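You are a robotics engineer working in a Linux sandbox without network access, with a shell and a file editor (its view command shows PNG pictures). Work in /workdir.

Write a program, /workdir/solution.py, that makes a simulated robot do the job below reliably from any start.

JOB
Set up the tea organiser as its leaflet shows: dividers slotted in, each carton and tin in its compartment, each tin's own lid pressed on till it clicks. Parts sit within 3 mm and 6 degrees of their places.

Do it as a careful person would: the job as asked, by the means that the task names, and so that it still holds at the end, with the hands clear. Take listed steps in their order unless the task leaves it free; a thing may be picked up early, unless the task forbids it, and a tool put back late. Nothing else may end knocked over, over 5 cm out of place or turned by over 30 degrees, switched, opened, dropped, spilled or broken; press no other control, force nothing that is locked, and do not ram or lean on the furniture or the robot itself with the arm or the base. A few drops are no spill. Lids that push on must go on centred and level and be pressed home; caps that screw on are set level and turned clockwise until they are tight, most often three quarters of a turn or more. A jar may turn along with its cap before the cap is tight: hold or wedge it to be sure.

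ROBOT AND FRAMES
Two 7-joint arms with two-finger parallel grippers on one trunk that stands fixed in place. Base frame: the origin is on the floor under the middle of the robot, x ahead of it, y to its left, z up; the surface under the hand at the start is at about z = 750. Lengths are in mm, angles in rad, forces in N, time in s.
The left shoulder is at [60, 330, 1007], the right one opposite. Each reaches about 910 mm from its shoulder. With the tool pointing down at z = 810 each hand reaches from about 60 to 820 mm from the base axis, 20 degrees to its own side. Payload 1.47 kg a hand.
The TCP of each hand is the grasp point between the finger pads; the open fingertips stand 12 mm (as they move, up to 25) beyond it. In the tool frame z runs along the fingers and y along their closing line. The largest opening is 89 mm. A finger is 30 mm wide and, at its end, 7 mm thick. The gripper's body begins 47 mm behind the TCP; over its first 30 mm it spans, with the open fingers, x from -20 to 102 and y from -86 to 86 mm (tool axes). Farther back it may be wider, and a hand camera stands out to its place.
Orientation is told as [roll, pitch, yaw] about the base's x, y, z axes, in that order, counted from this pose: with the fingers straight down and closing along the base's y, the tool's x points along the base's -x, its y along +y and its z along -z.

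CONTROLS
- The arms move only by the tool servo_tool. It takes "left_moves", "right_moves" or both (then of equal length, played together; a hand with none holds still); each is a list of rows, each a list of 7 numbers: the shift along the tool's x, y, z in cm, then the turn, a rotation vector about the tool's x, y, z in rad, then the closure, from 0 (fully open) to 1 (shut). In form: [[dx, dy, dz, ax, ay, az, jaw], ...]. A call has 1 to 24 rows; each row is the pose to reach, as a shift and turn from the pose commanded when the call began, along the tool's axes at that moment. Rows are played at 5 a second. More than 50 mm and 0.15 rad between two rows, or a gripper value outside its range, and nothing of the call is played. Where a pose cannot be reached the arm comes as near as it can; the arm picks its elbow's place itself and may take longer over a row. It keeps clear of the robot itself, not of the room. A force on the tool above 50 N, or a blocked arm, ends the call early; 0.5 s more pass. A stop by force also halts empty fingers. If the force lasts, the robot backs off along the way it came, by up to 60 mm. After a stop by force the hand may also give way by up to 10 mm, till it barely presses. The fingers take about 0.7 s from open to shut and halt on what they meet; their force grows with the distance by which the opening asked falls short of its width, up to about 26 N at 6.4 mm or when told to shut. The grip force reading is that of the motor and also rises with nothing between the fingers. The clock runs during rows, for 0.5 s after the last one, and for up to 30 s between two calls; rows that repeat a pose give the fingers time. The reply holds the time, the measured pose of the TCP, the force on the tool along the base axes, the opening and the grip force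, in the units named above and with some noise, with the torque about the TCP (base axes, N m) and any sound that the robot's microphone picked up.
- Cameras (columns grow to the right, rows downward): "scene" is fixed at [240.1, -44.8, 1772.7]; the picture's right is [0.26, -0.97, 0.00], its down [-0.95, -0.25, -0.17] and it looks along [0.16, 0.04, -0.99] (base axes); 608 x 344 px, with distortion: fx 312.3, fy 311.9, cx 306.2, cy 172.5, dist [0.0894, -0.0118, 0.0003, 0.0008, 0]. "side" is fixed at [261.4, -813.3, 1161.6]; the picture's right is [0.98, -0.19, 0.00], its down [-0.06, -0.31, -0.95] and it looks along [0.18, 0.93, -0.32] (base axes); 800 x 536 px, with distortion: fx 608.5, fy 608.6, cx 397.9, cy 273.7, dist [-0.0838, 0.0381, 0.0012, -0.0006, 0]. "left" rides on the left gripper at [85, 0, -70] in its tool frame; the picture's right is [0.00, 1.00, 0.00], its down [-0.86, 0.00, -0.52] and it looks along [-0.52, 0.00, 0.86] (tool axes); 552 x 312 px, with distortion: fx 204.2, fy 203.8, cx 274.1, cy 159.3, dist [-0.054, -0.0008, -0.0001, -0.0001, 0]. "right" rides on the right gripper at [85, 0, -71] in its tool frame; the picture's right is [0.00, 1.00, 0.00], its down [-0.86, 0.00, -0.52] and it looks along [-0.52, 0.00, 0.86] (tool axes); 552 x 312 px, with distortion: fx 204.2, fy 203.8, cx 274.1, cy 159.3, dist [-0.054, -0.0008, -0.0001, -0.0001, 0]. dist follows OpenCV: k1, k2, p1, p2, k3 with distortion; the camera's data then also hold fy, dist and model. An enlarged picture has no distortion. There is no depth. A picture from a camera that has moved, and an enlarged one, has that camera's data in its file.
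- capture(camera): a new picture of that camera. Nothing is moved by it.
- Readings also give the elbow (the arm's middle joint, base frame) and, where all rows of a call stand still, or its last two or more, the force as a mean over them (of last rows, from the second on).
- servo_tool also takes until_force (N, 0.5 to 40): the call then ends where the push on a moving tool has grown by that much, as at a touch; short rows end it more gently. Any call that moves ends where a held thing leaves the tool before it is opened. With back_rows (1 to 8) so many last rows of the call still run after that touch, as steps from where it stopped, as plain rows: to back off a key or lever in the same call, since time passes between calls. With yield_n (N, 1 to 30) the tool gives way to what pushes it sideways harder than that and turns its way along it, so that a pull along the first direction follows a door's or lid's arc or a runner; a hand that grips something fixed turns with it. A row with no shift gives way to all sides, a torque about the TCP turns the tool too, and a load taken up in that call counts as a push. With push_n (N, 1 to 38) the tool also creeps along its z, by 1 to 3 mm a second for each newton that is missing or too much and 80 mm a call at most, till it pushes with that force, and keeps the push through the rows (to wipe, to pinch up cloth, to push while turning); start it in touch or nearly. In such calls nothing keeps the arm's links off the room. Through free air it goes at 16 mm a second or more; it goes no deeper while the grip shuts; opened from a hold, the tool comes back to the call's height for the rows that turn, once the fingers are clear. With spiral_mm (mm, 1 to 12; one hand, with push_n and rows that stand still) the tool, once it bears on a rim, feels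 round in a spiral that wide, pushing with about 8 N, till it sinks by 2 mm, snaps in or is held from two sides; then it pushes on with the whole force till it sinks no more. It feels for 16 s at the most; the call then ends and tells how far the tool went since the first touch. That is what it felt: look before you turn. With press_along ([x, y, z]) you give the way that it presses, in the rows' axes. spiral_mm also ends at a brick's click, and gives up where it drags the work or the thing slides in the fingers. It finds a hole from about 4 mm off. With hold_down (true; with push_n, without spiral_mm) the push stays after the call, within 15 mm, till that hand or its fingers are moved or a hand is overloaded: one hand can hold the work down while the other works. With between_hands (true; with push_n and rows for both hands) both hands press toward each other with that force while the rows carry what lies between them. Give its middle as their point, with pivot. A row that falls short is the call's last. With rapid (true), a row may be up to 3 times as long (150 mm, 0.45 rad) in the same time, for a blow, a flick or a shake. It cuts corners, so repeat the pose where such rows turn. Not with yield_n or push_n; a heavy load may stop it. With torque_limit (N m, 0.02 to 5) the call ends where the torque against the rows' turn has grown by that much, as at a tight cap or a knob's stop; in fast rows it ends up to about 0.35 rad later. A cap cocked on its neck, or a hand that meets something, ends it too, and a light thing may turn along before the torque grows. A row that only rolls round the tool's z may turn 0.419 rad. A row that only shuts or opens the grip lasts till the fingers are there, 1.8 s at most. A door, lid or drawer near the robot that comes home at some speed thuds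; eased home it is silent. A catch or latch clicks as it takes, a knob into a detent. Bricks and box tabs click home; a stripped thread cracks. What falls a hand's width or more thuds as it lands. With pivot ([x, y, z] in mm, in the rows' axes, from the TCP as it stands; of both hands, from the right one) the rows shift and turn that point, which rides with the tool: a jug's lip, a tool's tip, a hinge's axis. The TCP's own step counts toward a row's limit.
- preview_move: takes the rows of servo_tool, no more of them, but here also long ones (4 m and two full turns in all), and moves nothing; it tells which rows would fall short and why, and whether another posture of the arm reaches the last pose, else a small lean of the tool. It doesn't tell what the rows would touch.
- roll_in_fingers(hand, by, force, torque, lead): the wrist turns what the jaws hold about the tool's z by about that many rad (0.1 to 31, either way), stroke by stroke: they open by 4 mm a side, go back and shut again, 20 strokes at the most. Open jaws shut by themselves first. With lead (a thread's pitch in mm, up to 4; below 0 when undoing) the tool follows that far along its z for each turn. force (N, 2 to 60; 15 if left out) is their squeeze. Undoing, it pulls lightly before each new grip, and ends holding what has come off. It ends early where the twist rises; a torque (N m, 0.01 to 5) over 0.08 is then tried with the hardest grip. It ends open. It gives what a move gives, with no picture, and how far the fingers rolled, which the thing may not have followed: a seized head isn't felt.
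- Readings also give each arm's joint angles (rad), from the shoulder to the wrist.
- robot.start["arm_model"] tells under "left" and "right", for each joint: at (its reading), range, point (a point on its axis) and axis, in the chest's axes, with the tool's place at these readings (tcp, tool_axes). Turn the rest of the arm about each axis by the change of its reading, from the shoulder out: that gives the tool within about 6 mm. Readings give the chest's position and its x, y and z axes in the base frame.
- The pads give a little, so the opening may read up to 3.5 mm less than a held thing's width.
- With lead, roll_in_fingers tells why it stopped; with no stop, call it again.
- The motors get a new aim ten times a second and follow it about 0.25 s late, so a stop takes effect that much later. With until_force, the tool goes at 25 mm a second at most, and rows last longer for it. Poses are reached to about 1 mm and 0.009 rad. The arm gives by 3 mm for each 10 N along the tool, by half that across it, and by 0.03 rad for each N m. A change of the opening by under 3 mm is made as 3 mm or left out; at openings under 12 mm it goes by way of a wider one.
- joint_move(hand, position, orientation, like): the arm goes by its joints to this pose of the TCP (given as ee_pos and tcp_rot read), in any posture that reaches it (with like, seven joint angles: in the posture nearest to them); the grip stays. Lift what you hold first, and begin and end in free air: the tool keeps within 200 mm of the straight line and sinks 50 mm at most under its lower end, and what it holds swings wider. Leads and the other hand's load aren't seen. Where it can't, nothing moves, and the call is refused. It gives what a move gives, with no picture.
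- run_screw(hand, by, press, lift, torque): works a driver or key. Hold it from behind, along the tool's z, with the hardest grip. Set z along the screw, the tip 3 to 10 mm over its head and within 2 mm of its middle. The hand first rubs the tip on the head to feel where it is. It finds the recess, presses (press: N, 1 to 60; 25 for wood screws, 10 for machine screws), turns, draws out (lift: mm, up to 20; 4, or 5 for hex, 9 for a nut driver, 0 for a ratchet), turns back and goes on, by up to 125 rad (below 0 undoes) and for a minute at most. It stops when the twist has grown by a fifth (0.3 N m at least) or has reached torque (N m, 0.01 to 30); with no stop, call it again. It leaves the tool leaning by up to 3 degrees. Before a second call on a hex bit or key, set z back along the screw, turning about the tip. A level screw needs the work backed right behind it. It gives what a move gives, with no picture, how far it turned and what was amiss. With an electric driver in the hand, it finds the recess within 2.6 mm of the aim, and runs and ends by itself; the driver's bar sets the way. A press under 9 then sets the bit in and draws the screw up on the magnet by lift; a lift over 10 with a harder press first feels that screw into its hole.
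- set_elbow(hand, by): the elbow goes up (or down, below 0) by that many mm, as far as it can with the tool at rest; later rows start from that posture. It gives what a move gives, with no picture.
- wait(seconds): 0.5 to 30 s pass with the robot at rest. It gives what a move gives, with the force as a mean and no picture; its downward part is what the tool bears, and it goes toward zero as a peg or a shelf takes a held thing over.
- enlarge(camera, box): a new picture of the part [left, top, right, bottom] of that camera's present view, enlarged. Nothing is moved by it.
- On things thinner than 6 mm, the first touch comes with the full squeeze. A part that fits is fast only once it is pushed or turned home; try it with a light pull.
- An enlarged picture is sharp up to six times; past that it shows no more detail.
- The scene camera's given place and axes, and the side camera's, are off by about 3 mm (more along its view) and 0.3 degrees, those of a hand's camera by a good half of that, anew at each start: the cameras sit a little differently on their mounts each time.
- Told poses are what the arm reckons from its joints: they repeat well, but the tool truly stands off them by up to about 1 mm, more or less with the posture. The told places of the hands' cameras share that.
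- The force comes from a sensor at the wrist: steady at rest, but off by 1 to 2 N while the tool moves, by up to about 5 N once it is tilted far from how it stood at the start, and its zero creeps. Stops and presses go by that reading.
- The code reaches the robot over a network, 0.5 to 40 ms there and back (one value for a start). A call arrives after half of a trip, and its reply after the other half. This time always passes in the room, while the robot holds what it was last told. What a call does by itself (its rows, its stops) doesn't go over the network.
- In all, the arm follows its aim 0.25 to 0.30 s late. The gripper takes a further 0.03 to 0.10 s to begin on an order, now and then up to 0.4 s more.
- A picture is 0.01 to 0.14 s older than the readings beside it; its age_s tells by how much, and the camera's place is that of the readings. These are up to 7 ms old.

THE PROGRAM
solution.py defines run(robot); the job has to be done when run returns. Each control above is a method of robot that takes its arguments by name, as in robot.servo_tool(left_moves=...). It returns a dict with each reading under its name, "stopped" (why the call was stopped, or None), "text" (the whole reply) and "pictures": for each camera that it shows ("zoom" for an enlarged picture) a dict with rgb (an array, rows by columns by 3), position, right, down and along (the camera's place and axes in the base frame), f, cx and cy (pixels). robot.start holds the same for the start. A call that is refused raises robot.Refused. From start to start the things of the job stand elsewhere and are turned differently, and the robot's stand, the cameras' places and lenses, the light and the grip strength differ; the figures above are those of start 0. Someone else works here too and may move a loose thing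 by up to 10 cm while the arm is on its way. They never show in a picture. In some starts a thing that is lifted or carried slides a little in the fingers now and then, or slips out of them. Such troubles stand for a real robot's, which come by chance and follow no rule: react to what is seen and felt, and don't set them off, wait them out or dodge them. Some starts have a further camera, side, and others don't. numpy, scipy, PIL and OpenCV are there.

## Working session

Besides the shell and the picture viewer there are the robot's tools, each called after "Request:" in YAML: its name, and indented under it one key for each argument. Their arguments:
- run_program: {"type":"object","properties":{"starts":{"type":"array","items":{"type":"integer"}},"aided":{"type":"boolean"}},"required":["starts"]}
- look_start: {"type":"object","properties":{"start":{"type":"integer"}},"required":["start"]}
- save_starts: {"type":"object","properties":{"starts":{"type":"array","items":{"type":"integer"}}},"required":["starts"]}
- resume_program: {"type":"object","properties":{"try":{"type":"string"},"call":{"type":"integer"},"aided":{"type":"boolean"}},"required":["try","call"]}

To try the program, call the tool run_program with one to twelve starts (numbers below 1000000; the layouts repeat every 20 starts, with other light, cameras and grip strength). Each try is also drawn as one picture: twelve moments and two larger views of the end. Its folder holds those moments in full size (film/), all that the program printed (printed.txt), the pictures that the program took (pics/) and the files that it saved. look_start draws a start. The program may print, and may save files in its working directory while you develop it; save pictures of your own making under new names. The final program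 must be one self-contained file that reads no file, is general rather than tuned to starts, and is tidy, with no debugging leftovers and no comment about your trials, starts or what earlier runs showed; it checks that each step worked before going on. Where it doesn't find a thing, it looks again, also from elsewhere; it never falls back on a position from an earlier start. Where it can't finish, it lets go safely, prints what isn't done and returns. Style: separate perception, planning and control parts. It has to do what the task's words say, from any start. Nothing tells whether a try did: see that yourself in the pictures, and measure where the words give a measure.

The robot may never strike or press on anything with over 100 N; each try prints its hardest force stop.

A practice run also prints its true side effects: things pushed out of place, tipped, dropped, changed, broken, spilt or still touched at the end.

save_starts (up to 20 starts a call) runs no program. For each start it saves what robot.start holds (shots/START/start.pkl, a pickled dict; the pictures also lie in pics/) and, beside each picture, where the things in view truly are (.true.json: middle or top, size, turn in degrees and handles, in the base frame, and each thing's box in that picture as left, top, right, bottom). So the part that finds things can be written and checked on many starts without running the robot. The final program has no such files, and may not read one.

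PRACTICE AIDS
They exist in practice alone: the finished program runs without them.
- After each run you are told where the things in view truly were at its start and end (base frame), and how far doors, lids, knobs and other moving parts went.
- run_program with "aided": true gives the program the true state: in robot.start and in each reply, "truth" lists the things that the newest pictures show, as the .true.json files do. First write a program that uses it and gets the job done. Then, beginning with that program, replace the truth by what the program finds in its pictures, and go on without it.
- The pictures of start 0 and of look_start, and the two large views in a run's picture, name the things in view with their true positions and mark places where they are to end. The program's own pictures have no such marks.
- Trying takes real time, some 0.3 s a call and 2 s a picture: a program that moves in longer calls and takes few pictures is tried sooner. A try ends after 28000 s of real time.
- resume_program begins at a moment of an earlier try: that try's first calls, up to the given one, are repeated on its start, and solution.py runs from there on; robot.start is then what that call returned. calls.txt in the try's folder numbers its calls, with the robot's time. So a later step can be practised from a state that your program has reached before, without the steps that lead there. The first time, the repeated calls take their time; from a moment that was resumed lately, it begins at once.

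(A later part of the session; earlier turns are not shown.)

```bash
cd /workdir && sed -n 1,420p src/c_perception.py
```

```text
from b_models import *
# ======================================================================================
# Perception
# ======================================================================================

WORK_AREA = np.array([(170.0, -440.0), (820.0, 420.0)])
STANDING = np.array([30, 30, 1.0, 0.002, 0.002, 0.5])     # how far a fit may stray from its guess
HELD = np.array([3, 3, 3, 0.02, 0.02, 0.02])
HELD_FAST = np.array([3, 3, 1, 1e-4, 1e-4, 0.02])
HELD_EDGE_ON = np.array([3, 1, 0.01, 1e-4, 1e-4, 0.02])
ANY_WAY = np.array([8, 8, 8, 0.2, 0.2, 0.2])
FLAT = np.array([8, 8, 1, 1e-4, 1e-4, 0.2])
FAR = 2000.0
GREYS = ('white', 'black', 'metal')
TABLE_TINT = np.array([0.09, -0.26])                      # log of red/green and blue/green


def ramp(value, low, high):
    return np.clip((value - low) / (high - low), 0, 1)


def colour_match(colour, tone):
    """From 0 to 1, how well tones (redness, blueness, lightness against the table's) fit a colour."""
    red, blue, light = np.moveaxis(tone, -1, 0)
    neutral = ramp(abs(red + 0.04), 0.13, 0.09) * ramp(abs(blue - 0.15), 0.23, 0.17)
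    dark, lit = ramp(light - 2.2 * blue, -0.95, -1.15), ramp(light, -0.9, -0.7)
    warmth = red + 0.5 * blue                              # the same for a wood in light and in shade
    rules = {
        'red': lambda: ramp(red, 0.3, 0.42) * ramp(blue, -0.3, -0.2),
        'green': lambda: ramp(red, -0.15, -0.25) * ramp(blue, -0.02, -0.12),
        'blue': lambda: ramp(blue, 0.34, 0.42) * ramp(red, -0.1, -0.17),
        'yellow': lambda: ramp(blue, -0.35, -0.5) * ramp(abs(red - 0.12), 0.22, 0.14),
        'white': lambda: neutral * (1 - dark) * ramp(blue, 0.06, 0.11),
        'black': lambda: neutral * dark,
        'metal': lambda: neutral * ramp(blue, 0.06, 0.11),
        'walnut': lambda: ramp(abs(warmth - 0.2), 0.115, 0.085) * ramp(abs(blue + 0.12), 0.38, 0.3),
        'pine': lambda: ramp(abs(warmth - 0.072), 0.055, 0.032) * ramp(abs(blue + 0.14), 0.28, 0.2),
        'table': lambda: ramp(np.hypot(red, blue * 0.7), 0.11, 0.07) * ramp(blue, 0.095, 0.06) * lit,
        'mat': lambda: ramp(np.hypot(red + 0.3, blue - 0.1), 0.14, 0.09) * lit,
    }
    return rules[colour]()


class View:
    """One picture with its camera.  Blockers are bodies in front of the scene, such as the hand."""

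    def __init__(self, picture, told=None, correction=np.zeros(6), blockers=(), table_tone=None):
        axes = np.column_stack([picture['right'], picture['down'], picture['along']])
        self.told = told or Pose(picture['position'], Rotation.from_matrix(axes).as_matrix())
        self.camera = self.told.nudged(correction)
        self.focal = np.array([picture['f'], picture.get('fy', picture['f'])])
        self.centre = np.array([picture['cx'], picture['cy']])
        self.radial = np.asarray(picture.get('dist', (0.0, 0.0)))[:2]
        self.rgb = np.asarray(picture['rgb'], np.float32)
        self.size = np.array(self.rgb.shape[1::-1])
        self.blockers = list(blockers)
        self.table_tone = table_tone
        self._cache = {}

    def project(self, points, camera=None):
        camera = camera or self.camera
        local = (points - camera.p) @ camera.R
        flat = local[..., :2] / np.maximum(local[..., 2:], 1e-3)
        r2 = np.minimum((flat ** 2).sum(axis=-1, keepdims=True), 4.0)
        return self.centre + self.focal * flat * (1 + self.radial[0] * r2 + self.radial[1] * r2 ** 2)

    def pixels_per_mm(self, point):
        return self.focal[0] / max(30.0, (point - self.camera.p) @ self.camera.R[:, 2])

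    def contains(self, pixels, margin=2):
        return ((pixels >= margin) & (pixels <= self.size - 1 - margin)).all(axis=-1)

    def sees(self, points, solids=()):
        seen = self.contains(self.project(points), 4)
        for solid in (*self.blockers, *solids):
            seen[seen] = solid.entry(self.camera.p, points[seen]) > 1
        return seen

    @staticmethod
    def sample(image, pixels):
        table = pixels.reshape(len(pixels), -1, 2).astype(np.float32)
        values = cv2.remap(image, table, None, cv2.INTER_LINEAR, borderMode=cv2.BORDER_REPLICATE)
        return values.reshape(pixels.shape[:-1] + image.shape[2:])

    def cached(self, key, make):
        if key not in self._cache:
            self._cache[key] = make()
        return self._cache[key]

    def raw_tone(self):
        red, green, blue = np.log(cv2.GaussianBlur(self.rgb, (0, 0), 0.8) + 2).transpose(2, 0, 1)
        return np.dstack([red - green, blue - green, np.maximum(np.maximum(red, blue), green)])

    def measure_table_tone(self):
        """The commonest table-like tone of the work area, which takes out the camera's cast."""
        spots = grid(np.arange(280, 680, 6.0), np.arange(-230, 280, 6.0), [TABLE]).reshape(-1, 3)
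        tones = self.sample(self.raw_tone(), self.project(spots[self.sees(spots)]))
        tones = tones[tones[:, 2] > np.percentile(tones[:, 2], 45)]
        tint = TABLE_TINT
        for radius in (0.16, 0.1, 0.06, 0.05):
            gaps = np.linalg.norm(tones[:, :2] - tint, axis=1)
            near = tones[gaps <= max(radius, gaps.min())]
            tint = np.median(near[:, :2], axis=0)
        return np.array([*tint, np.median(near[:, 2]) - max(tint[0], 0)], np.float32)

    def mask(self, colour):
        tone = self.cached('tone', lambda: self.cached('raw', self.raw_tone) - self.table_tone)
        return self.cached(colour, lambda: colour_match(colour, tone).astype(np.float32))

    def surface(self, part):
        """Which pixels look like the part."""
        mask = self.mask(part.colour)
        return np.maximum(mask, self.mask('metal')) if part.kind == 'tin' else mask

    def depth(self, solids):
        """For each pixel, the depth of the nearest of the solids, or FAR."""
        coarse = grid(np.arange(0, self.size[1] + 3, 3.0), np.arange(0, self.size[0] + 3, 3.0))
        bent = flat = (coarse[..., ::-1] - self.centre) / self.focal
        for _ in range(5):
            r2 = (flat ** 2).sum(axis=-1, keepdims=True)
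            flat = bent / (1 + self.radial[0] * r2 + self.radial[1] * r2 ** 2)
        ends = self.camera @ (FAR * np.dstack([flat, np.ones(flat.shape[:2])]))
        depth = (FAR * first_hit(solids, self.camera.p, ends)).astype(np.float32)
        return depth.repeat(3, axis=0).repeat(3, axis=1)[1:self.size[1] + 1, 1:self.size[0] + 1]

    def silhouette(self, solids):
        return (self.depth(solids) < FAR).astype(np.float32)

    def clear(self, pixels):
        """Whether the pixels show the scene, being in the picture and not behind a blocker."""
        blocked = self.cached('blocked', lambda: self.silhouette(self.blockers))
        return self.contains(pixels) & (self.sample(blocked, pixels) < 0.5)

    def edge_field(self, blur):
        """The direction of edges as a doubled angle, about equally strong for all clear edges."""
        def make():
            smooth = np.log(cv2.GaussianBlur(self.rgb, (0, 0), max(0.7, 0.6 * blur)) + 20)
            dy, dx = np.gradient(smooth, axis=(0, 1))
            xx, yy, xy = (dx * dx).sum(axis=2), (dy * dy).sum(axis=2), (dx * dy).sum(axis=2)
            floor = (0.07 / max(1.0, 0.6 * blur)) ** 2
            return cv2.GaussianBlur(np.dstack([xx - yy, 2 * xy]) / (xx + yy + floor)[..., None],
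                                    (0, 0), 0.6 * blur)
        return self.cached(('edges', blur), make)


def frame_around(view, pixels):
    """The box of the view's picture to enlarge so that it shows the pixels."""
    low, high = np.maximum(pixels.min(axis=0), 0), np.minimum(pixels.max(axis=0), view.size)
    size = view.size * np.clip(((high - low) / view.size).max(), 1 / 6, 1.0)
    corner = np.clip((low + high - size) / 2, 0, view.size - size)
    return [int(v) for v in (*corner, *(corner + size))]


# ---- Fitting a shape's edges to pictures ---------------------------------------------

@dataclass
class Fit:
    pose: Pose
    support: float            # the share of the edges in sight that the pictures bear out
    count: int                # how many edge samples were in sight


def visible_edges(view, shape, pose, solids):
    """The shape's edge samples in sight (own frame), their pixels and their normals in the picture."""
    eye = pose.inverse() @ view.camera.p
    edges = shape.outline(eye)
    own = [solid.placed(pose, -0.25) for solid in shape.solids]
    rays = edges[:, :3] - eye
    end_on = abs((rays * edges[:, 3:]).sum(axis=1)) > 0.98 * np.linalg.norm(rays, axis=1)
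    edges = edges[view.sees(pose @ edges[:, :3], [*own, *solids]) & ~end_on]
    pixels = view.project(pose @ edges[:, :3])
    run = view.project(pose @ (edges[:, :3] + 0.5 * edges[:, 3:])) - pixels
    run /= np.linalg.norm(run, axis=1, keepdims=True) + 1e-9
    return edges[:, :3], pixels, np.c_[-run[:, 1], run[:, 0]]


def nearest_edges(view, pixels, normals, reach):
    """The offset along each normal to the likeliest edge within reach, and that edge's strength."""
    steps = np.arange(-np.ceil(reach) - 2, np.ceil(reach) + 2.1, 0.5)
    runs = np.c_[normals[:, 1], -normals[:, 0]]
    taps = (pixels[:, None, None] + normals[:, None, None] * steps[:, None, None]
            + runs[:, None, None] * np.arange(-2, 2.1)[:, None])
    profile = view.sample(view.rgb, taps).mean(axis=2)
    slope = 2 * ndimage.gaussian_filter1d(profile, 1.3, axis=1, order=1, mode='nearest')
    slope = np.linalg.norm(slope, axis=2)
    strength = slope / (profile.mean(axis=2) + 30)
    peaks = (slope == ndimage.maximum_filter1d(slope, 3, axis=1)) & (abs(steps) <= reach + 0.25)
    merit = np.sqrt(strength) * peaks * np.exp(-0.5 * (steps / reach) ** 2)
    rows, best = np.arange(len(pixels)), np.clip(merit.argmax(axis=1), 1, len(steps) - 2)
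    before, at, after = (slope[rows, best + k] for k in (-1, 0, 1))
    fraction = np.clip(0.5 * (before - after) / np.minimum(before - 2 * at + after, -1e-6), -1, 1)
    return steps[best] + 0.5 * fraction, (strength * peaks)[rows, best]


def edge_equations(view, shape, pose, solids, reach_mm):
    """Weighted linear equations for twists of the part and of the camera, and which edges agree."""
    points, pixels, normals = visible_edges(view, shape, pose, solids)
    if len(points) == 0:
        return np.zeros((0, 12)), np.zeros(0), np.zeros(0, bool)
    scale = view.pixels_per_mm(pose @ shape.middle)
    reach = max(1.5, reach_mm * scale)
    offsets, strength = nearest_edges(view, pixels, normals, reach)
    columns = []
    for k, twist in enumerate(np.tile(np.diag([0.01] * 3 + [1e-4] * 3), (2, 1))):
        moved = (view.project(pose.nudged(twist) @ points) if k < 6
                 else view.project(pose @ points, view.camera.nudged(twist)))
        columns.append(((moved - pixels) * normals).sum(axis=1) / twist.max())
    weights = np.sqrt(ramp(strength, 0.015, 0.08) / (1 + (offsets / (0.35 * reach)) ** 2))
    agreeing = (strength > 0.025) & (abs(offsets) < max(1.0, 0.5 * scale))
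    return np.column_stack(columns) * weights[:, None], offsets * weights, agreeing


def refine(shape, guess, views, solids=(), freedom=STANDING, reaches=(2.5, 1.5, 1.0, 0.6, 0.6)):
    """Moves the guess until the shape's edges lie on the pictures' edges."""
    pose = guess
    prior = np.kron(np.eye(2), turn(-UP * guess.yaw) @ guess.R) / freedom[:, None]
    for reach in reaches:
        found = [edge_equations(view, shape, pose, solids, reach) for view in views]
        slopes, offsets, agreeing = (np.concatenate(column) for column in zip(*found))
        system = np.vstack([slopes[:, :6], prior])
        wanted = np.r_[offsets, -prior @ guess.twist_to(pose)]
        pose = pose.nudged(np.linalg.lstsq(system, wanted, rcond=None)[0])
    return Fit(pose, agreeing.mean() if len(agreeing) else 0.0, len(agreeing))


def best_of(shape, poses, shifts, views, solids, step):
    """Of the poses, each tried at every shift, the one whose edges best meet those in the pictures."""
    best_score, best = -np.inf, poses[0]
    for pose in poses:
        scores, count = np.zeros(len(shifts)), 20
        for view in views:
            points, _, normals = visible_edges(view, shape, pose, solids)
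            if len(points) == 0:
                continue
            blur = 2.0 ** np.round(np.log2(np.clip(0.7 * step * view.pixels_per_mm(pose.p), 1, 8)))
            doubled = np.c_[normals[:, 0] ** 2 - normals[:, 1] ** 2, 2 * normals.prod(axis=1)]
            pixels = view.project(pose @ points + shifts[:, None])
            scores += (view.sample(view.edge_field(blur), pixels) * doubled).sum(axis=(1, 2))
            count += len(points)
        if scores.max() / count > best_score:
            best_score, best = scores.max() / count, pose.shifted(shifts[scores.argmax()])
    return best


def locate(shape, guess, views, solids=(), reach=8.0, swing=0.05, freedom=STANDING):
    """Finds a part that stands within reach (mm) and swing (rad) of the guess."""
    step = max(1.5, reach / 6)
    span = np.arange(-np.ceil(reach / step), np.ceil(reach / step) + 0.5) * step
    turns = int(np.ceil(swing * shape.size[0] / 2 / step)) if shape.symmetry else 0
    poses = [Pose(guess.p, turn(UP * angle) @ guess.R)
             for angle in np.linspace(-swing, swing, 2 * turns + 1) * bool(turns)]
    start = best_of(shape, poses, grid(span, span, [0.0]).reshape(-1, 3), views, solids, step)
    fits = [refine(shape, pose, views, solids, freedom) for pose in (guess, start)]
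    return max(fits, key=lambda fit: fit.support)


def divider_end(shape, pose, view):
    """How far beyond its expected place the end of a divider's top lies, the end next to the camera."""
    length, _, height = shape.size
    side = np.sign((pose.inverse() @ view.camera.p)[0])
    beyond = np.arange(-15, 15, 0.1)
    strip = grid(side * (length / 2 + beyond), np.linspace(-1.5, 1.5, 13), [height])[:, :, 0]
    profile = np.log(view.sample(view.rgb, view.project(pose @ strip)).mean(axis=1) + 30)
    change = np.linalg.norm(ndimage.gaussian_filter1d(profile, 5, axis=0, order=1), axis=1)
    peaks = np.flatnonzero((change == ndimage.maximum_filter1d(change, 9))
                           & (change > max(0.01, 0.33 * change.max())))
    return side * beyond[peaks[0]] if len(peaks) else 0.0


def locate_held(shape, guess, tool, views):
    """Finds a part in the fingers, where it may have slid along the pads or swung between them."""
    if shape.kind == 'divider':
        start = guess @ Pose((divider_end(shape, guess, views[-1]), 0, 0))
        return refine(shape, start, views, freedom=HELD_EDGE_ON, reaches=(1.0, 0.6, 0.4, 0.4))
    kept = refine(shape, guess, views, freedom=HELD_FAST)
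    if kept.support > 0.92:
        return kept
    sideways, load = np.outer(np.arange(-6, 6.1, 0.75), tool.R[:, 0]), tool.inverse() @ guess
    fits = []
    for drop in np.arange(-3, 19, 3.0):
        poses = [tool.nudged([0, 0, drop, 0, swing, 0]) @ load for swing in np.arange(-4, 5) * 0.035]
        start = best_of(shape, poses, sideways, views, (), 1.0)
        fits.append(refine(shape, start, views, freedom=HELD))
    slid = max(fits, key=lambda fit: fit.support)
    return slid if slid.support > kept.support + 0.05 else kept


def calibrate(shape, pose, views, solids):
    """The error of a hand camera's told mounting, from views of one part with the wrist turned."""
    freedom = np.array([30, 30, 0.05, 0.002, 0.002, 0.5, 1.0, 1.0, 1.5, 0.002, 0.002, 0.002])
    guess, correction = pose, np.zeros(6)
    sightings = [locate(shape, pose, [view], solids).pose for view in views]
    for reach in (1.5, 1.0, 1.0, 0.6, 0.6):
        system = [np.diag(1 / freedom)]
        wanted = [-np.r_[guess.twist_to(pose), correction] / freedom]
        for view, seen in zip(views, sightings or [pose] * len(views)):
            slopes, offsets, _ = edge_equations(view, shape, seen, solids, reach)
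            system.append(slopes)
            wanted.append(offsets + slopes[:, :6] @ pose.twist_to(seen))
        step = np.linalg.lstsq(np.vstack(system), np.concatenate(wanted), rcond=None)[0]
        pose, correction, sightings = pose.nudged(step[:6]), correction + step[6:], None
        for view in views:
            view.camera = view.told.nudged(correction)
    return correction, refine(shape, pose, views, solids, reaches=(0.6,))


def align(view, part):
    """Shifts a fixed camera's told place so that its picture shows the part where it is."""
    fit = locate(part.shape, part.pose, [view], reach=12.0, freedom=STANDING * (1, 1, 0.01, 1, 1, 1))
    view.camera = view.camera.shifted(part.pose.p - fit.pose.p)


# ---- Searching the table ---------------------------------------------------------------

def plan_view(views, images, covers, xs, ys, z):
    """What the views' images show, on average, at a level plane.  What is covered is left out."""
    spots = grid(xs, ys, [z])[:, :, 0]
    total, count = np.zeros(spots.shape[:2]), np.zeros(spots.shape[:2])
    for view, image, cover in zip(views, images, covers):
        pixels = view.project(spots)
        clear = view.clear(pixels) & (view.sample(cover, pixels) < 0.5)
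        total += view.sample(image, pixels) * clear
        count += clear
    return (total / np.maximum(count, 1)).astype(np.float32)


def footprint_kernel(shape, yaw, cell):
    """A filter that answers to the shape's footprint with a clear margin around it."""
    half = np.array(shape.size[:2]) / 2
    span = np.arange(-(np.hypot(*half) + 14) // cell, (np.hypot(*half) + 14) // cell + 2)
    span = (span - span.mean()) * cell
    local = grid(span, span) @ turn(UP * yaw)[:2, :2]
    outside = (abs(local) - half).max(axis=2) if shape.symmetry else np.linalg.norm(local, axis=2) - half[0]
    core, margin = outside < -2, (outside > 3) & (outside < 14)
    return (core / core.sum() - margin / margin.sum()).astype(np.float32)


def proposals(part, views, area, solids, table, count):
    """Scores and poses of a part in the area, the best first: where its colour fills its form.
    Its walls count less than its top, since they take on the tint of what lies around."""
    shape, cell = part.shape, 4.0
    reach = np.hypot(*shape.size[:2]) / 2 + 14
    xs, ys = (np.arange(low - reach, high + reach, cell) for low, high in area.T)
    surfaces = [view.surface(part) for view in views]
    covers = [view.silhouette(solids) * (1 - surface) for view, surface in zip(views, surfaces)]
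    levels = TABLE + shape.size[2] * np.array([0.1, 0.5, 0.95])
    layers = [plan_view(views, surfaces, covers, xs, ys, z) for z in levels]
    filled = layers[-1] * (1 + np.min(layers, axis=0)) / 2
    yaws = np.arange(0, shape.symmetry, 12 / shape.size[0]) if shape.symmetry else [0.0]
    scores = np.array([cv2.filter2D(filled, -1, footprint_kernel(shape, yaw, cell)) for yaw in yaws])
    score = scores.max(axis=0)
    if shape.kind == 'tin':
        wall = plan_view(views, [view.mask(part.colour) for view in views], covers, xs, ys, levels[0])
        score *= ramp(ndimage.uniform_filter(wall, 11), 0.0, 0.25)
    spots = grid(xs, ys)
    score *= ((spots >= area[0]) & (spots <= area[1])).all(axis=2)
    feet = grid(xs, ys, [TABLE + 3])[:, :, 0]
    score *= table.distance(feet) < 45
    for solid in solids:
        score *= solid.distance(feet) > 15
    found = []
    while len(found) < count and score.max() > 0.1:
        i, j = np.unravel_index(score.argmax(), score.shape)
        found.append((score[i, j], Pose.level(xs[i], ys[j], TABLE, yaws[scores[:, i, j].argmax()])))
        score[np.linalg.norm(spots - spots[i, j], axis=2) < 28] = 0
    return found


def colour_share(part, pose, views, solids=()):
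    """The share of the part's surface in sight that has its colour (of a tin: its wall's)."""
    length, width, height = part.shape.size
    if part.kind == 'tin':
        points = np.vstack([circle(26.0, z, 24) for z in (12, 20, 52, 55)])
        normals = points * (1, 1, 0) / 26.0
    else:
        inset = np.linspace(-0.3, 0.3, 5)
        points = grid(inset * length, inset * width, [height]).reshape(-1, 3)
        normals = np.tile(UP, (len(points), 1))
    points, normals = pose @ points, normals @ pose.R.T
    own = [solid.placed(pose, -0.25) for solid in part.shape.solids]
    matching, total = 0.0, 1e-6
    for view in views:
        rays = view.camera.p - points
        facing = np.maximum((rays * normals).sum(axis=1), 0) / np.linalg.norm(rays, axis=1)
        weights = facing ** 3 * view.sees(points, [*own, *solids])
        matching += weights @ view.sample(view.mask(part.colour), view.project(points))
        total += weights.sum()
    return matching / total


def search(part, views, area, solids, table):
    """The best fit of a part that stands on the table within the area, or None."""
    best, best_merit = None, 0.2
    guesses = proposals(part, views, area, solids, table, 8)
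    for score, guess in guesses:
        weight = (score / guesses[0][0]) ** 0.3
        if best_merit > min(0.8, 0.95 * weight):
            break
        fit = locate(part.shape, guess, views, solids, reach=14.0, swing=24 / part.shape.size[0])
        merit = weight * fit.support * min(1.0, colour_share(part, fit.pose, views, solids) / 0.3)
        if merit > best_merit:
            best, best_merit = fit, merit
    return best


def with_leaflet(filled, voxels, feet):
    """The filled voxels, with a wedge in place of the leaflet's board.  It has the largest of the feet."""
    patches, _ = ndimage.label(ndimage.binary_dilation(feet, iterations=2))
    board = feet & (patches == np.bincount(patches.ravel(), feet.ravel()).argmax())
    front_x, front_y = voxels[board.argmax(axis=0), np.arange(board.shape[1]), 0][board.any(axis=0), :2].T
    if len(front_y) < 50:
        return filled
    slant, offset = siegelslopes(front_x, front_y)
    edge = front_y[abs(front_x - offset - slant * front_y) < 8]
    if len(edge) < 50:
        return filled
    x, y, z = np.moveaxis(voxels, -1, 0)
    behind = x - offset - slant * y
    zone = (behind > -25) & (edge[0] - 15 < y) & (y < edge[-1] + 15)
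    return np.where(zone, z - TABLE < LEAFLET_SLOPE * behind, filled)
```

```bash
cd /workdir && sed -n 420,800p src/c_perception.py
```

```text
    return np.where(zone, z - TABLE < LEAFLET_SLOPE * behind, filled)


# ---- Searching for a part that may lie any way up, on anything ---------------------------

class Relief:
    """A map of the greatest height of the obstacles within some distance."""
    CELL = 5.0
    CORNERS = WORK_AREA + [[-250], [250]]

    def __init__(self, obstacles, distance):
        heights = np.full((np.ptp(self.CORNERS, axis=0) / self.CELL + 1).astype(int), TABLE)
        np.maximum.at(heights, self.cells(obstacles), obstacles[:, 2])
        span = np.arange(-(distance // self.CELL), distance // self.CELL + 1) * self.CELL
        disc = np.hypot(span[:, None], span) <= distance + 2
        self.heights = ndimage.maximum_filter(heights, footprint=disc)

    def cells(self, points):
        cells = np.round((np.clip(points[..., :2], *self.CORNERS) - self.CORNERS[0]) / self.CELL).astype(int)
        return cells[..., 0], cells[..., 1]

    def at(self, points):
        return self.heights[self.cells(points)]


class Evidence:
    """What the views say about where a part lies among the rest of the scene."""
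    CELL = 2.0

    def __init__(self, part, views, area, scene):
        self.shape, self.views, self.area = part.shape, views, area
        others = scene.known(part)
        solids = [solid for other in others for solid in other.solids()]
        self.depths = [view.depth([*solids, *view.blockers]) for view in views]
        colours = [part.colour, 'metal'] if part.shape.barrel else [part.colour]
        self.votes = [self.vote(view, colours, others, scene.table) for view in views]
        self.corner = area[0] - 100
        self.heights = self.ground(np.array([self.corner, area[1] + 100]), solids, scene)
        length, width, height = part.shape.size
        self.spacing = np.sqrt((length * width + (length + width) * height) / 60)
        points, self.normals = part.shape.skin(self.spacing)
        self.points = points - part.shape.middle
        self.bare = points[:, 2] > (part.shape.barrel[2] if part.shape.barrel else np.inf)
        self.blur(self.spacing)

    def ground(self, area, solids, scene):
        """A map of the heights on which a part could rest.  It falls away beyond the table,
        and leaves no room where other things stand."""
        spots = grid(*(np.arange(low, high, self.CELL) for low, high in area.T), [TABLE])[:, :, 0]
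        heights = TABLE + 1e5 * (1 - first_hit(solids, spots.mean(axis=(0, 1)) + UP * 1e5, spots))
        taken = ndimage.minimum_filter(Relief(scene.clutter, 10.0).at(spots), 21) > TABLE + 35
        beyond = np.maximum(scene.table.distance(spots) - 45, 0)
        return ndimage.minimum_filter(heights, 2) - beyond + 300 * taken

    @staticmethod
    def vote(view, colours, others, table):
        """Per pixel and colour: 1 for that colour, -1 for the table or a known part, between for all else.
        Beyond the table's top, greys tell nothing: they are the floor's colours too."""
        explained = np.maximum(view.mask('table'), view.mask('mat'))
        for other in others:
            explained = np.maximum(explained, view.silhouette(other.solids()) * view.surface(other))
        top = Solid(np.vstack([table.normals, UP, -UP]), np.r_[table.offsets, TABLE, 1 - TABLE])
        on_top = view.silhouette([top])
        masks = np.dstack([view.mask(colour) * (on_top if colour in GREYS else 1) for colour in colours])
        return masks - 0.1 * (1 - masks) - 0.9 * explained[..., None]

    def blur(self, width):
        middle = np.array([*self.area.mean(axis=0), TABLE])
        self.blurred = [cv2.GaussianBlur(vote, (0, 0), max(0.5, width * view.pixels_per_mm(middle)))
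                        for view, vote in zip(self.views, self.votes)]

    def votes_at(self, points, bare=False):
        """For each view, its votes for the points, coloured or bare; 0 for those that it does not show."""
        for view, vote, depth in zip(self.views, self.blurred, self.depths):
            pixels = view.project(points)
            shown = (points - view.camera.p) @ view.camera.R[:, 2] < view.sample(depth, pixels) + 3
            votes = view.sample(vote, pixels).reshape(*shown.shape, -1)
            yield view, np.where(bare, votes[..., -1], votes[..., 0]) * (shown & view.contains(pixels))

    def gaps(self, points):
        """How high the points are over the table or the known part under them."""
        cells = np.round((points[..., :2] - self.corner) / self.CELL).astype(int)
        cells = np.clip(cells, 0, np.array(self.heights.shape) - 1)
        return points[..., 2] - self.heights[cells[..., 0], cells[..., 1]]

    def merit(self, middles, axes):
        """For each pose: the votes over its outline's area, less for sinking in or floating."""
        points = middles[:, None] + self.points @ axes.transpose(0, 2, 1)
        total = 0.0
        for view, votes in self.votes_at(points, self.bare):
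            toward = (unit(view.camera.p - middles)[:, None] @ axes)[:, 0]
            total = total + (votes * np.maximum(toward @ self.normals.T, 0)).sum(axis=1)
        typical = len(self.views) * np.linalg.norm(self.normals, axis=1).sum() / 4
        gaps = self.gaps(points)
        return (total / typical - 0.15 * np.clip(-gaps - 1.5, 0, 10).mean(axis=1)
                - 0.02 * np.maximum(gaps.min(axis=1) - self.spacing / 2, 0))

    def merit_of(self, pose):
        return self.merit((pose @ self.shape.middle)[None], pose.R[None])[0]


def likely_poses(shape, evidence, count):
    """Poses that fit the evidence, found by scattering many and improving the best at random."""
    random = np.random.default_rng(0)
    spots = random.uniform((*evidence.area[0], TABLE), (*evidence.area[1], TABLE + 150), (400, 400, 3))
    backing = sum(votes for _, votes in evidence.votes_at(spots)) - 0.01 * abs(evidence.gaps(spots) - 20)
    middles = spots.reshape(-1, 3)[np.argsort(-backing.ravel())[:2000]].repeat(10, axis=0)
    stances = Rotation.create_group('O').as_matrix()[random.integers(24, size=len(middles))]
    leans = random.normal(size=middles.shape) * (0.4, 0.4, 0) * random.integers(2, size=(len(middles), 1))
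    axes = turn(leans) @ turn(np.outer(random.uniform(0, 2 * np.pi, len(middles)), UP)) @ stances
    merits = np.concatenate(list(map(evidence.merit, np.split(middles, 10), np.split(axes, 10))))
    radius = np.linalg.norm(shape.size) / 2
    for step, keep in ((10.0, 160), (6.0, 100), (3.5, 50), (2.0, 25), (1.0, 12)):
        kept = distinct(shape, middles, axes, merits, keep, 2 * step + 4)
        middles, axes, rows = middles[kept], axes[kept], np.arange(len(kept))
        evidence.blur(max(step / 2, evidence.spacing / 5))
        for _ in range(8):
            moves = random.normal(size=(len(kept), 16, 6)) * step * random.random((len(kept), 16, 1))
            moves[:, 0] = 0
            middles = (middles[:, None] + moves[..., :3]).reshape(-1, 3)
            levers = np.sqrt(radius ** 2 - np.square(shape.size) / 4)
            axes = axes.repeat(16, axis=0) @ turn(moves[..., 3:].reshape(-1, 3) / levers)
            merits = evidence.merit(middles, axes)
            best = merits.reshape(-1, 16).argmax(axis=1) + 16 * rows
            middles, axes, merits = middles[best], axes[best], merits[best]
    return [Pose(middles[k] - axes[k] @ shape.middle, axes[k])
            for k in distinct(shape, middles, axes, merits, count, 4.0)]


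def distinct(shape, middles, axes, merits, count, gap):
    """The indices of the best poses that differ from each other by about the gap."""
    halves = np.array(shape.size) / 2
    spreads = (axes * halves) @ axes.transpose(0, 2, 1)
    features = np.c_[middles, spreads.reshape(-1, 9)]
    merits, kept = merits.copy(), []
    while len(kept) < count and np.isfinite(merits.max()):
        kept.append(merits.argmax())
        merits[np.linalg.norm(features - features[kept[-1]], axis=1) < gap] = -np.inf
    return kept


def mark_contrast(shape, pose, views, solids):
    """How clearly the shape's marks show where the pose puts them."""
    first, second, normals = shape.marks.transpose(1, 0, 2)
    first, second, normals = pose @ first, pose @ second, normals @ pose.R.T
    contrast, total = 0.0, 0.5
    for view in views:
        weights = np.maximum((unit(view.camera.p - first) * normals).sum(axis=1), 0) ** 4
        weights *= view.sees(first, solids) & view.sees(second, solids)
        colours = [np.log(view.sample(view.rgb, view.project(points)) + 20) for points in (first, second)]
        contrast += weights @ np.linalg.norm(colours[0] - colours[1], axis=1)
        total += weights.sum()
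    return contrast / total


def right_way_up(shape, pose, evidence, solids):
    """The pose or its upside-down twin, by what shows of the part; in doubt the more upright one."""
    def likelihood(twin):
        if shape.barrel:
            return evidence.merit_of(twin)
        return mark_contrast(shape, twin, evidence.views, solids) + 0.1 * twin.R[2, 2]

    return max(pose, pose @ Pose(2 * shape.middle, np.diag([1, -1, -1])), key=likelihood)


def laid_flat(shape, pose, evidence):
    """The pose, turned the shortest way onto a face or its round wall, and set on what is just under it."""
    up = pose.R[2]
    face = max(np.eye(3) if shape.symmetry else (UP, unit(up * (1, 1, 0))), key=lambda face: abs(face @ up))
    hinge = np.cross(pose.R @ face * np.sign(face @ up), UP)
    axes = turn(unit(hinge) * np.arcsin(np.linalg.norm(hinge))) @ pose.R
    flat = Pose(pose @ shape.middle - axes @ shape.middle, axes)
    gap = evidence.gaps(flat @ shape.points).min()
    return flat.shifted(-UP * gap * (abs(gap) < 8))


def search_any_way(part, views, area, scene, guesses):
    """The best fit of a part in the area, however it lies, or None.  Lying flat is taken as likelier."""
    shape, evidence, solids = part.shape, Evidence(part, views, area, scene), scene.solids(part)
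    spans = [np.arange(-reach, reach + 1, 2.0) for reach in (22 if shape.kind == 'divider' else 6, 6, 6)]
    offsets = grid(*spans).reshape(-1, 3)
    options = []
    for pose in [*guesses, *likely_poses(shape, evidence, 5)]:
        pose = right_way_up(shape, pose, evidence, solids)
        pose = refine(shape, pose, views, solids, ANY_WAY, (5.0, 3.5, 2.5, 2.5)).pose
        for start, freedom, odds in ((pose, ANY_WAY, 1.0), (laid_flat(shape, pose, evidence), FLAT, 1.1)):
            start = best_of(shape, [start], offsets @ start.R.T, views, solids, 2.0)
            fit = refine(shape, right_way_up(shape, start, evidence, solids), views, solids, freedom)
            options.append((odds * fit.support * evidence.merit_of(fit.pose), fit))
    merit, fit = max(options, key=lambda option: option[0])
    gap = (fit.pose @ shape.points)[:, 2].min() - TABLE
    fit.pose = fit.pose.shifted(-UP * gap * (-6.0 < gap < 2.0))
    return fit if merit > 0.1 else None


# ---- Markings ----------------------------------------------------------------------------

def patch_contrast(view, patch, surround, solids):
    """How much each column of points in the patch differs in hue from its column in the surround."""
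    points = np.concatenate([patch, surround], axis=1)
    seen = view.sees(points.reshape(-1, 3), solids).reshape(points.shape[:2]).all(axis=1)
    tones = view.sample(view.cached('raw', view.raw_tone), view.project(points))[..., :2]
    inside, outside = np.split(tones, [patch.shape[1]], axis=1)
    return np.linalg.norm(inside.mean(axis=1) - outside.mean(axis=1), axis=1), seen


def plate_contrast(pose, views, solids):
    """How clearly a name plate stands out on the organiser's front wall; 0 if none sees that wall."""
    patch = grid(np.arange(-20, 21, 4.0), [-70.8], [14, 21, 28]).reshape(1, -1, 3)
    surround = grid([-70, -60, -50, 50, 60, 70], [-70.8], [14, 21, 28]).reshape(1, -1, 3)
    contrasts = [0.0]
    for view in views:
        ray = pose.inverse() @ view.camera.p - patch[0].mean(axis=0)
        contrast, seen = patch_contrast(view, pose @ patch, pose @ surround, solids)
        if seen[0] and -ray[1] > 0.15 * np.linalg.norm(ray):
            contrasts.append(contrast[0])
    return max(contrasts)


def read_label(pose, views, solids):
    """The likeliest yaw at which a tin's label is its front, and whether the views settle it."""
    count = 240
    outward = circle(1, 0, count)
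    evidence = np.zeros(count)
    for view, bands in product(views, ([(26.5, 27.5), (19, 21)], [(44.5, 45.5), (51, 53)])):
        patch, surround = (pose.p + 26.0 * outward[:, None] + np.outer(levels, UP) for levels in bands)
        toward = (view.camera.p - pose.p) * (1, 1, 0)
        contrast, seen = patch_contrast(view, patch, surround, solids)
        facing = outward @ toward > 0.72 * np.linalg.norm(toward)
        evidence += (ramp(contrast, 0.08, 0.2) - 0.5) * (seen & facing)
    angles = np.arange(count) * 2 * np.pi / count
    scores = (abs(wrap(angles[:, None] - angles)) < LABEL_SPAN) @ evidence
    middle = np.angle(np.exp(1j * angles[scores > scores.max() - 0.7]).sum())
    rivals = abs(wrap(angles - middle)) > 0.12
    return middle + np.pi / 2, scores.max() > scores[rivals].max() + 2.5


# ---- The scene ---------------------------------------------------------------------------

class Scene:
    """What is known of the table: the kit's parts, and the tops of whatever else stands about."""

    def __init__(self):
        self.organiser = Part('organiser', organiser_shape(), 'walnut')
        self.stand = Part('stand', stand_shape(), 'black')
        self.steps = leaflet_steps(self.organiser)
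        self.parts = [self.organiser, self.stand, *(part for step in self.steps for part in step)]
        self.table = None         # the space over the table top, as a solid
        self.clutter = np.zeros((0, 3))

    def of_kind(self, *kinds):
        return [part for kind in kinds for part in self.parts if part.kind == kind]

    def known(self, *without):
        return [part for part in self.parts if part.pose and part not in without]

    def solids(self, *without):
        return [solid for part in self.known(*without) for solid in part.solids(-0.25)]

    def obstacles(self, *without):
        return np.vstack([self.clutter, *(part.pose @ part.shape.points for part in self.known(*without))])

    def move(self, part, pose):
        """Gives the part a new pose, and so all that rests in it."""
        for rider in self.parts:
            if rider.holder is part:
                self.move(rider, pose @ (part.pose.inverse() @ rider.pose))
        part.pose = pose

    def close(self, lid):
        """Once a lid has clicked, it and its tin are one part, which is known by the lid."""
        tin = lid.home
        lid.closed = tin.closed = True
        lid.home = lid.holder = tin.home
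        lid.place = tin.place @ Pose(lid.place.p, tin.pose.R.T @ lid.pose.R)

    def sight(self, part, views):
        """Looks for an upright part close to where it should be.  Returns whether it is there.
        Shade and glare may hide a colour; on the bare table a whole outline is proof enough."""
        solids = self.solids(part)
        fit = locate(part.shape, part.pose, views, solids, 8.0, 16 / part.shape.size[0])
        coloured = part.kind not in ('lid', 'carton') or colour_share(part, fit.pose, views, solids) > 0.2
        outlined = part.holder is None and fit.support > 0.9
        if fit.support < 0.55 or fit.count < 20 or not (coloured or outlined):
            return False
        if part.kind != 'divider' or part.holder is not part.home:      # else its grooves tell its place
            self.move(part, fit.pose.levelled(part.pose.p[2]))
        return True

    def find(self, part, views, area=WORK_AREA):
        """Searches the area for a part that stands on the table."""
        riders = [other for other in self.parts if other.holder is part]
        fit = search(part, views, area, self.solids(part, *riders), self.table)
        if fit is None or fit.support < 0.5:
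            return False
        yaw = fit.pose.yaw
        if part.pose and part.shape.symmetry:
            yaw = part.pose.yaw + wrap(yaw - part.pose.yaw, part.shape.symmetry)
        self.move(part, Pose.level(*fit.pose.p[:2], TABLE, yaw))
        return True

    def refind(self, part, views, area, least_support=0.52):
        """Finds a part that may have been moved, alone or with its holder, or that may have fallen."""
        if part.home is None:
            return self.sight(part, views) or self.find(part, views, area)
        base = part.holder and (part.holder.holder or part.holder)
        if base and self.refind(base, views, area) and self.sight(part, views):
            return True
        self.sight(self.organiser, views)
        seat = part.home.pose @ part.place
        fit = search_any_way(part, views, area, self, [part.pose, seat])
        if fit is None or fit.support < least_support:
            return False
        part.pose, part.holder, part.label_read = fit.pose, None, False
        if part.at_home(2.5 if part.kind == 'divider' else 7.0, 0.2):
            part.pose, part.holder = fit.pose.levelled(seat.p[2]), part.home
        return True

    def recheck(self, parts, views, area):
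        """Brings up to date those of the parts that stand on the table in the area."""
        for part in parts:
            inside = ((area[0] < part.pose.p[:2]) & (part.pose.p[:2] < area[1])).all()
            if inside and part.holder is None and part.upright and not self.sight(part, views):
                self.find(part, views, area)

    def find_dividers(self, views):
        """Tells which of the stand's three slots holds the long divider."""
        long, *short = self.of_kind('divider')
        slots = [self.stand.pose @ Pose((0, k * STAND_PITCH, STAND_FLOOR)) for k in (-1, 0, 1)]
        slots.sort(key=lambda slot: np.linalg.norm(slot.p - self.organiser.pose.p))
        supports = [refine(long.shape, slot, views, self.solids(long, *short)).support for slot in slots]
        slots.insert(0, slots.pop(int(np.argmax(supports))))
        for divider, slot in zip([long, *short], slots):
            divider.pose, divider.holder = slot, self.stand

    def find_front(self, views):
        """Turns the organiser's frame so that its front is the wall with the name plate."""
        poses = [self.organiser.pose @ Pose.level(0, 0, 0, yaw) for yaw in (0, np.pi)]
        contrasts = [plate_contrast(pose, views, self.solids()) for pose in poses]
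        self.organiser.pose = poses[int(np.argmax(contrasts))]
        return max(contrasts) > max(0.12, 2 * min(contrasts))

    def find_table(self, views):
        """Outlines the table top, as far as it lies in the work area."""
        xs, ys = (np.arange(low - 60, high + 60, 5.0) for low, high in WORK_AREA.T)
        masks = [view.mask('table') for view in views]
        share = plan_view(views, masks, [0 * mask for mask in masks], xs, ys, TABLE)
        patches, _ = ndimage.label(ndimage.binary_opening(share > 0.65, iterations=2))
        sizes = np.bincount(patches.ravel())
        sides = ConvexHull(grid(xs, ys)[(patches > 0) & (sizes[patches] > 0.05 * sizes[1:].max())]).equations
        self.table = Solid(sides * (1, 1, 0), -sides[:, 2])

    def map_clutter(self, views):
        """Marks the space over the table through which hardly any view shows the table."""
        cell, layer = 5.0, 13.0
        voxels = grid(*(np.arange(low, high + 60, cell) for low, high in WORK_AREA.T),
                      TABLE + np.arange(0, 105, layer))
        bare, count = np.zeros((2, *voxels.shape[:3]))
        for view in views:
            pixels = view.project(voxels)
            known = view.silhouette([solid for part in self.known() for solid in part.solids(4.0)])
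            telling = view.clear(pixels) & (view.sample(known, pixels) < 0.5)
            bare += telling * view.sample(np.maximum(view.mask('table'), view.mask('mat')), pixels)
            count += telling
        filled = bare < 0.3 * count
        inland = self.table.distance(voxels[:, :, 0]) < -15
        feet = ndimage.binary_opening(filled[:, :, 1] & inland, iterations=2)
        filled &= ndimage.binary_dilation(feet, iterations=2)[..., None]
        filled = with_leaflet(np.maximum.accumulate(filled[..., ::-1], axis=2)[..., ::-1], voxels, feet)
        self.clutter = voxels[filled & ~ndimage.binary_erosion(filled)] + UP * layer / 2
```

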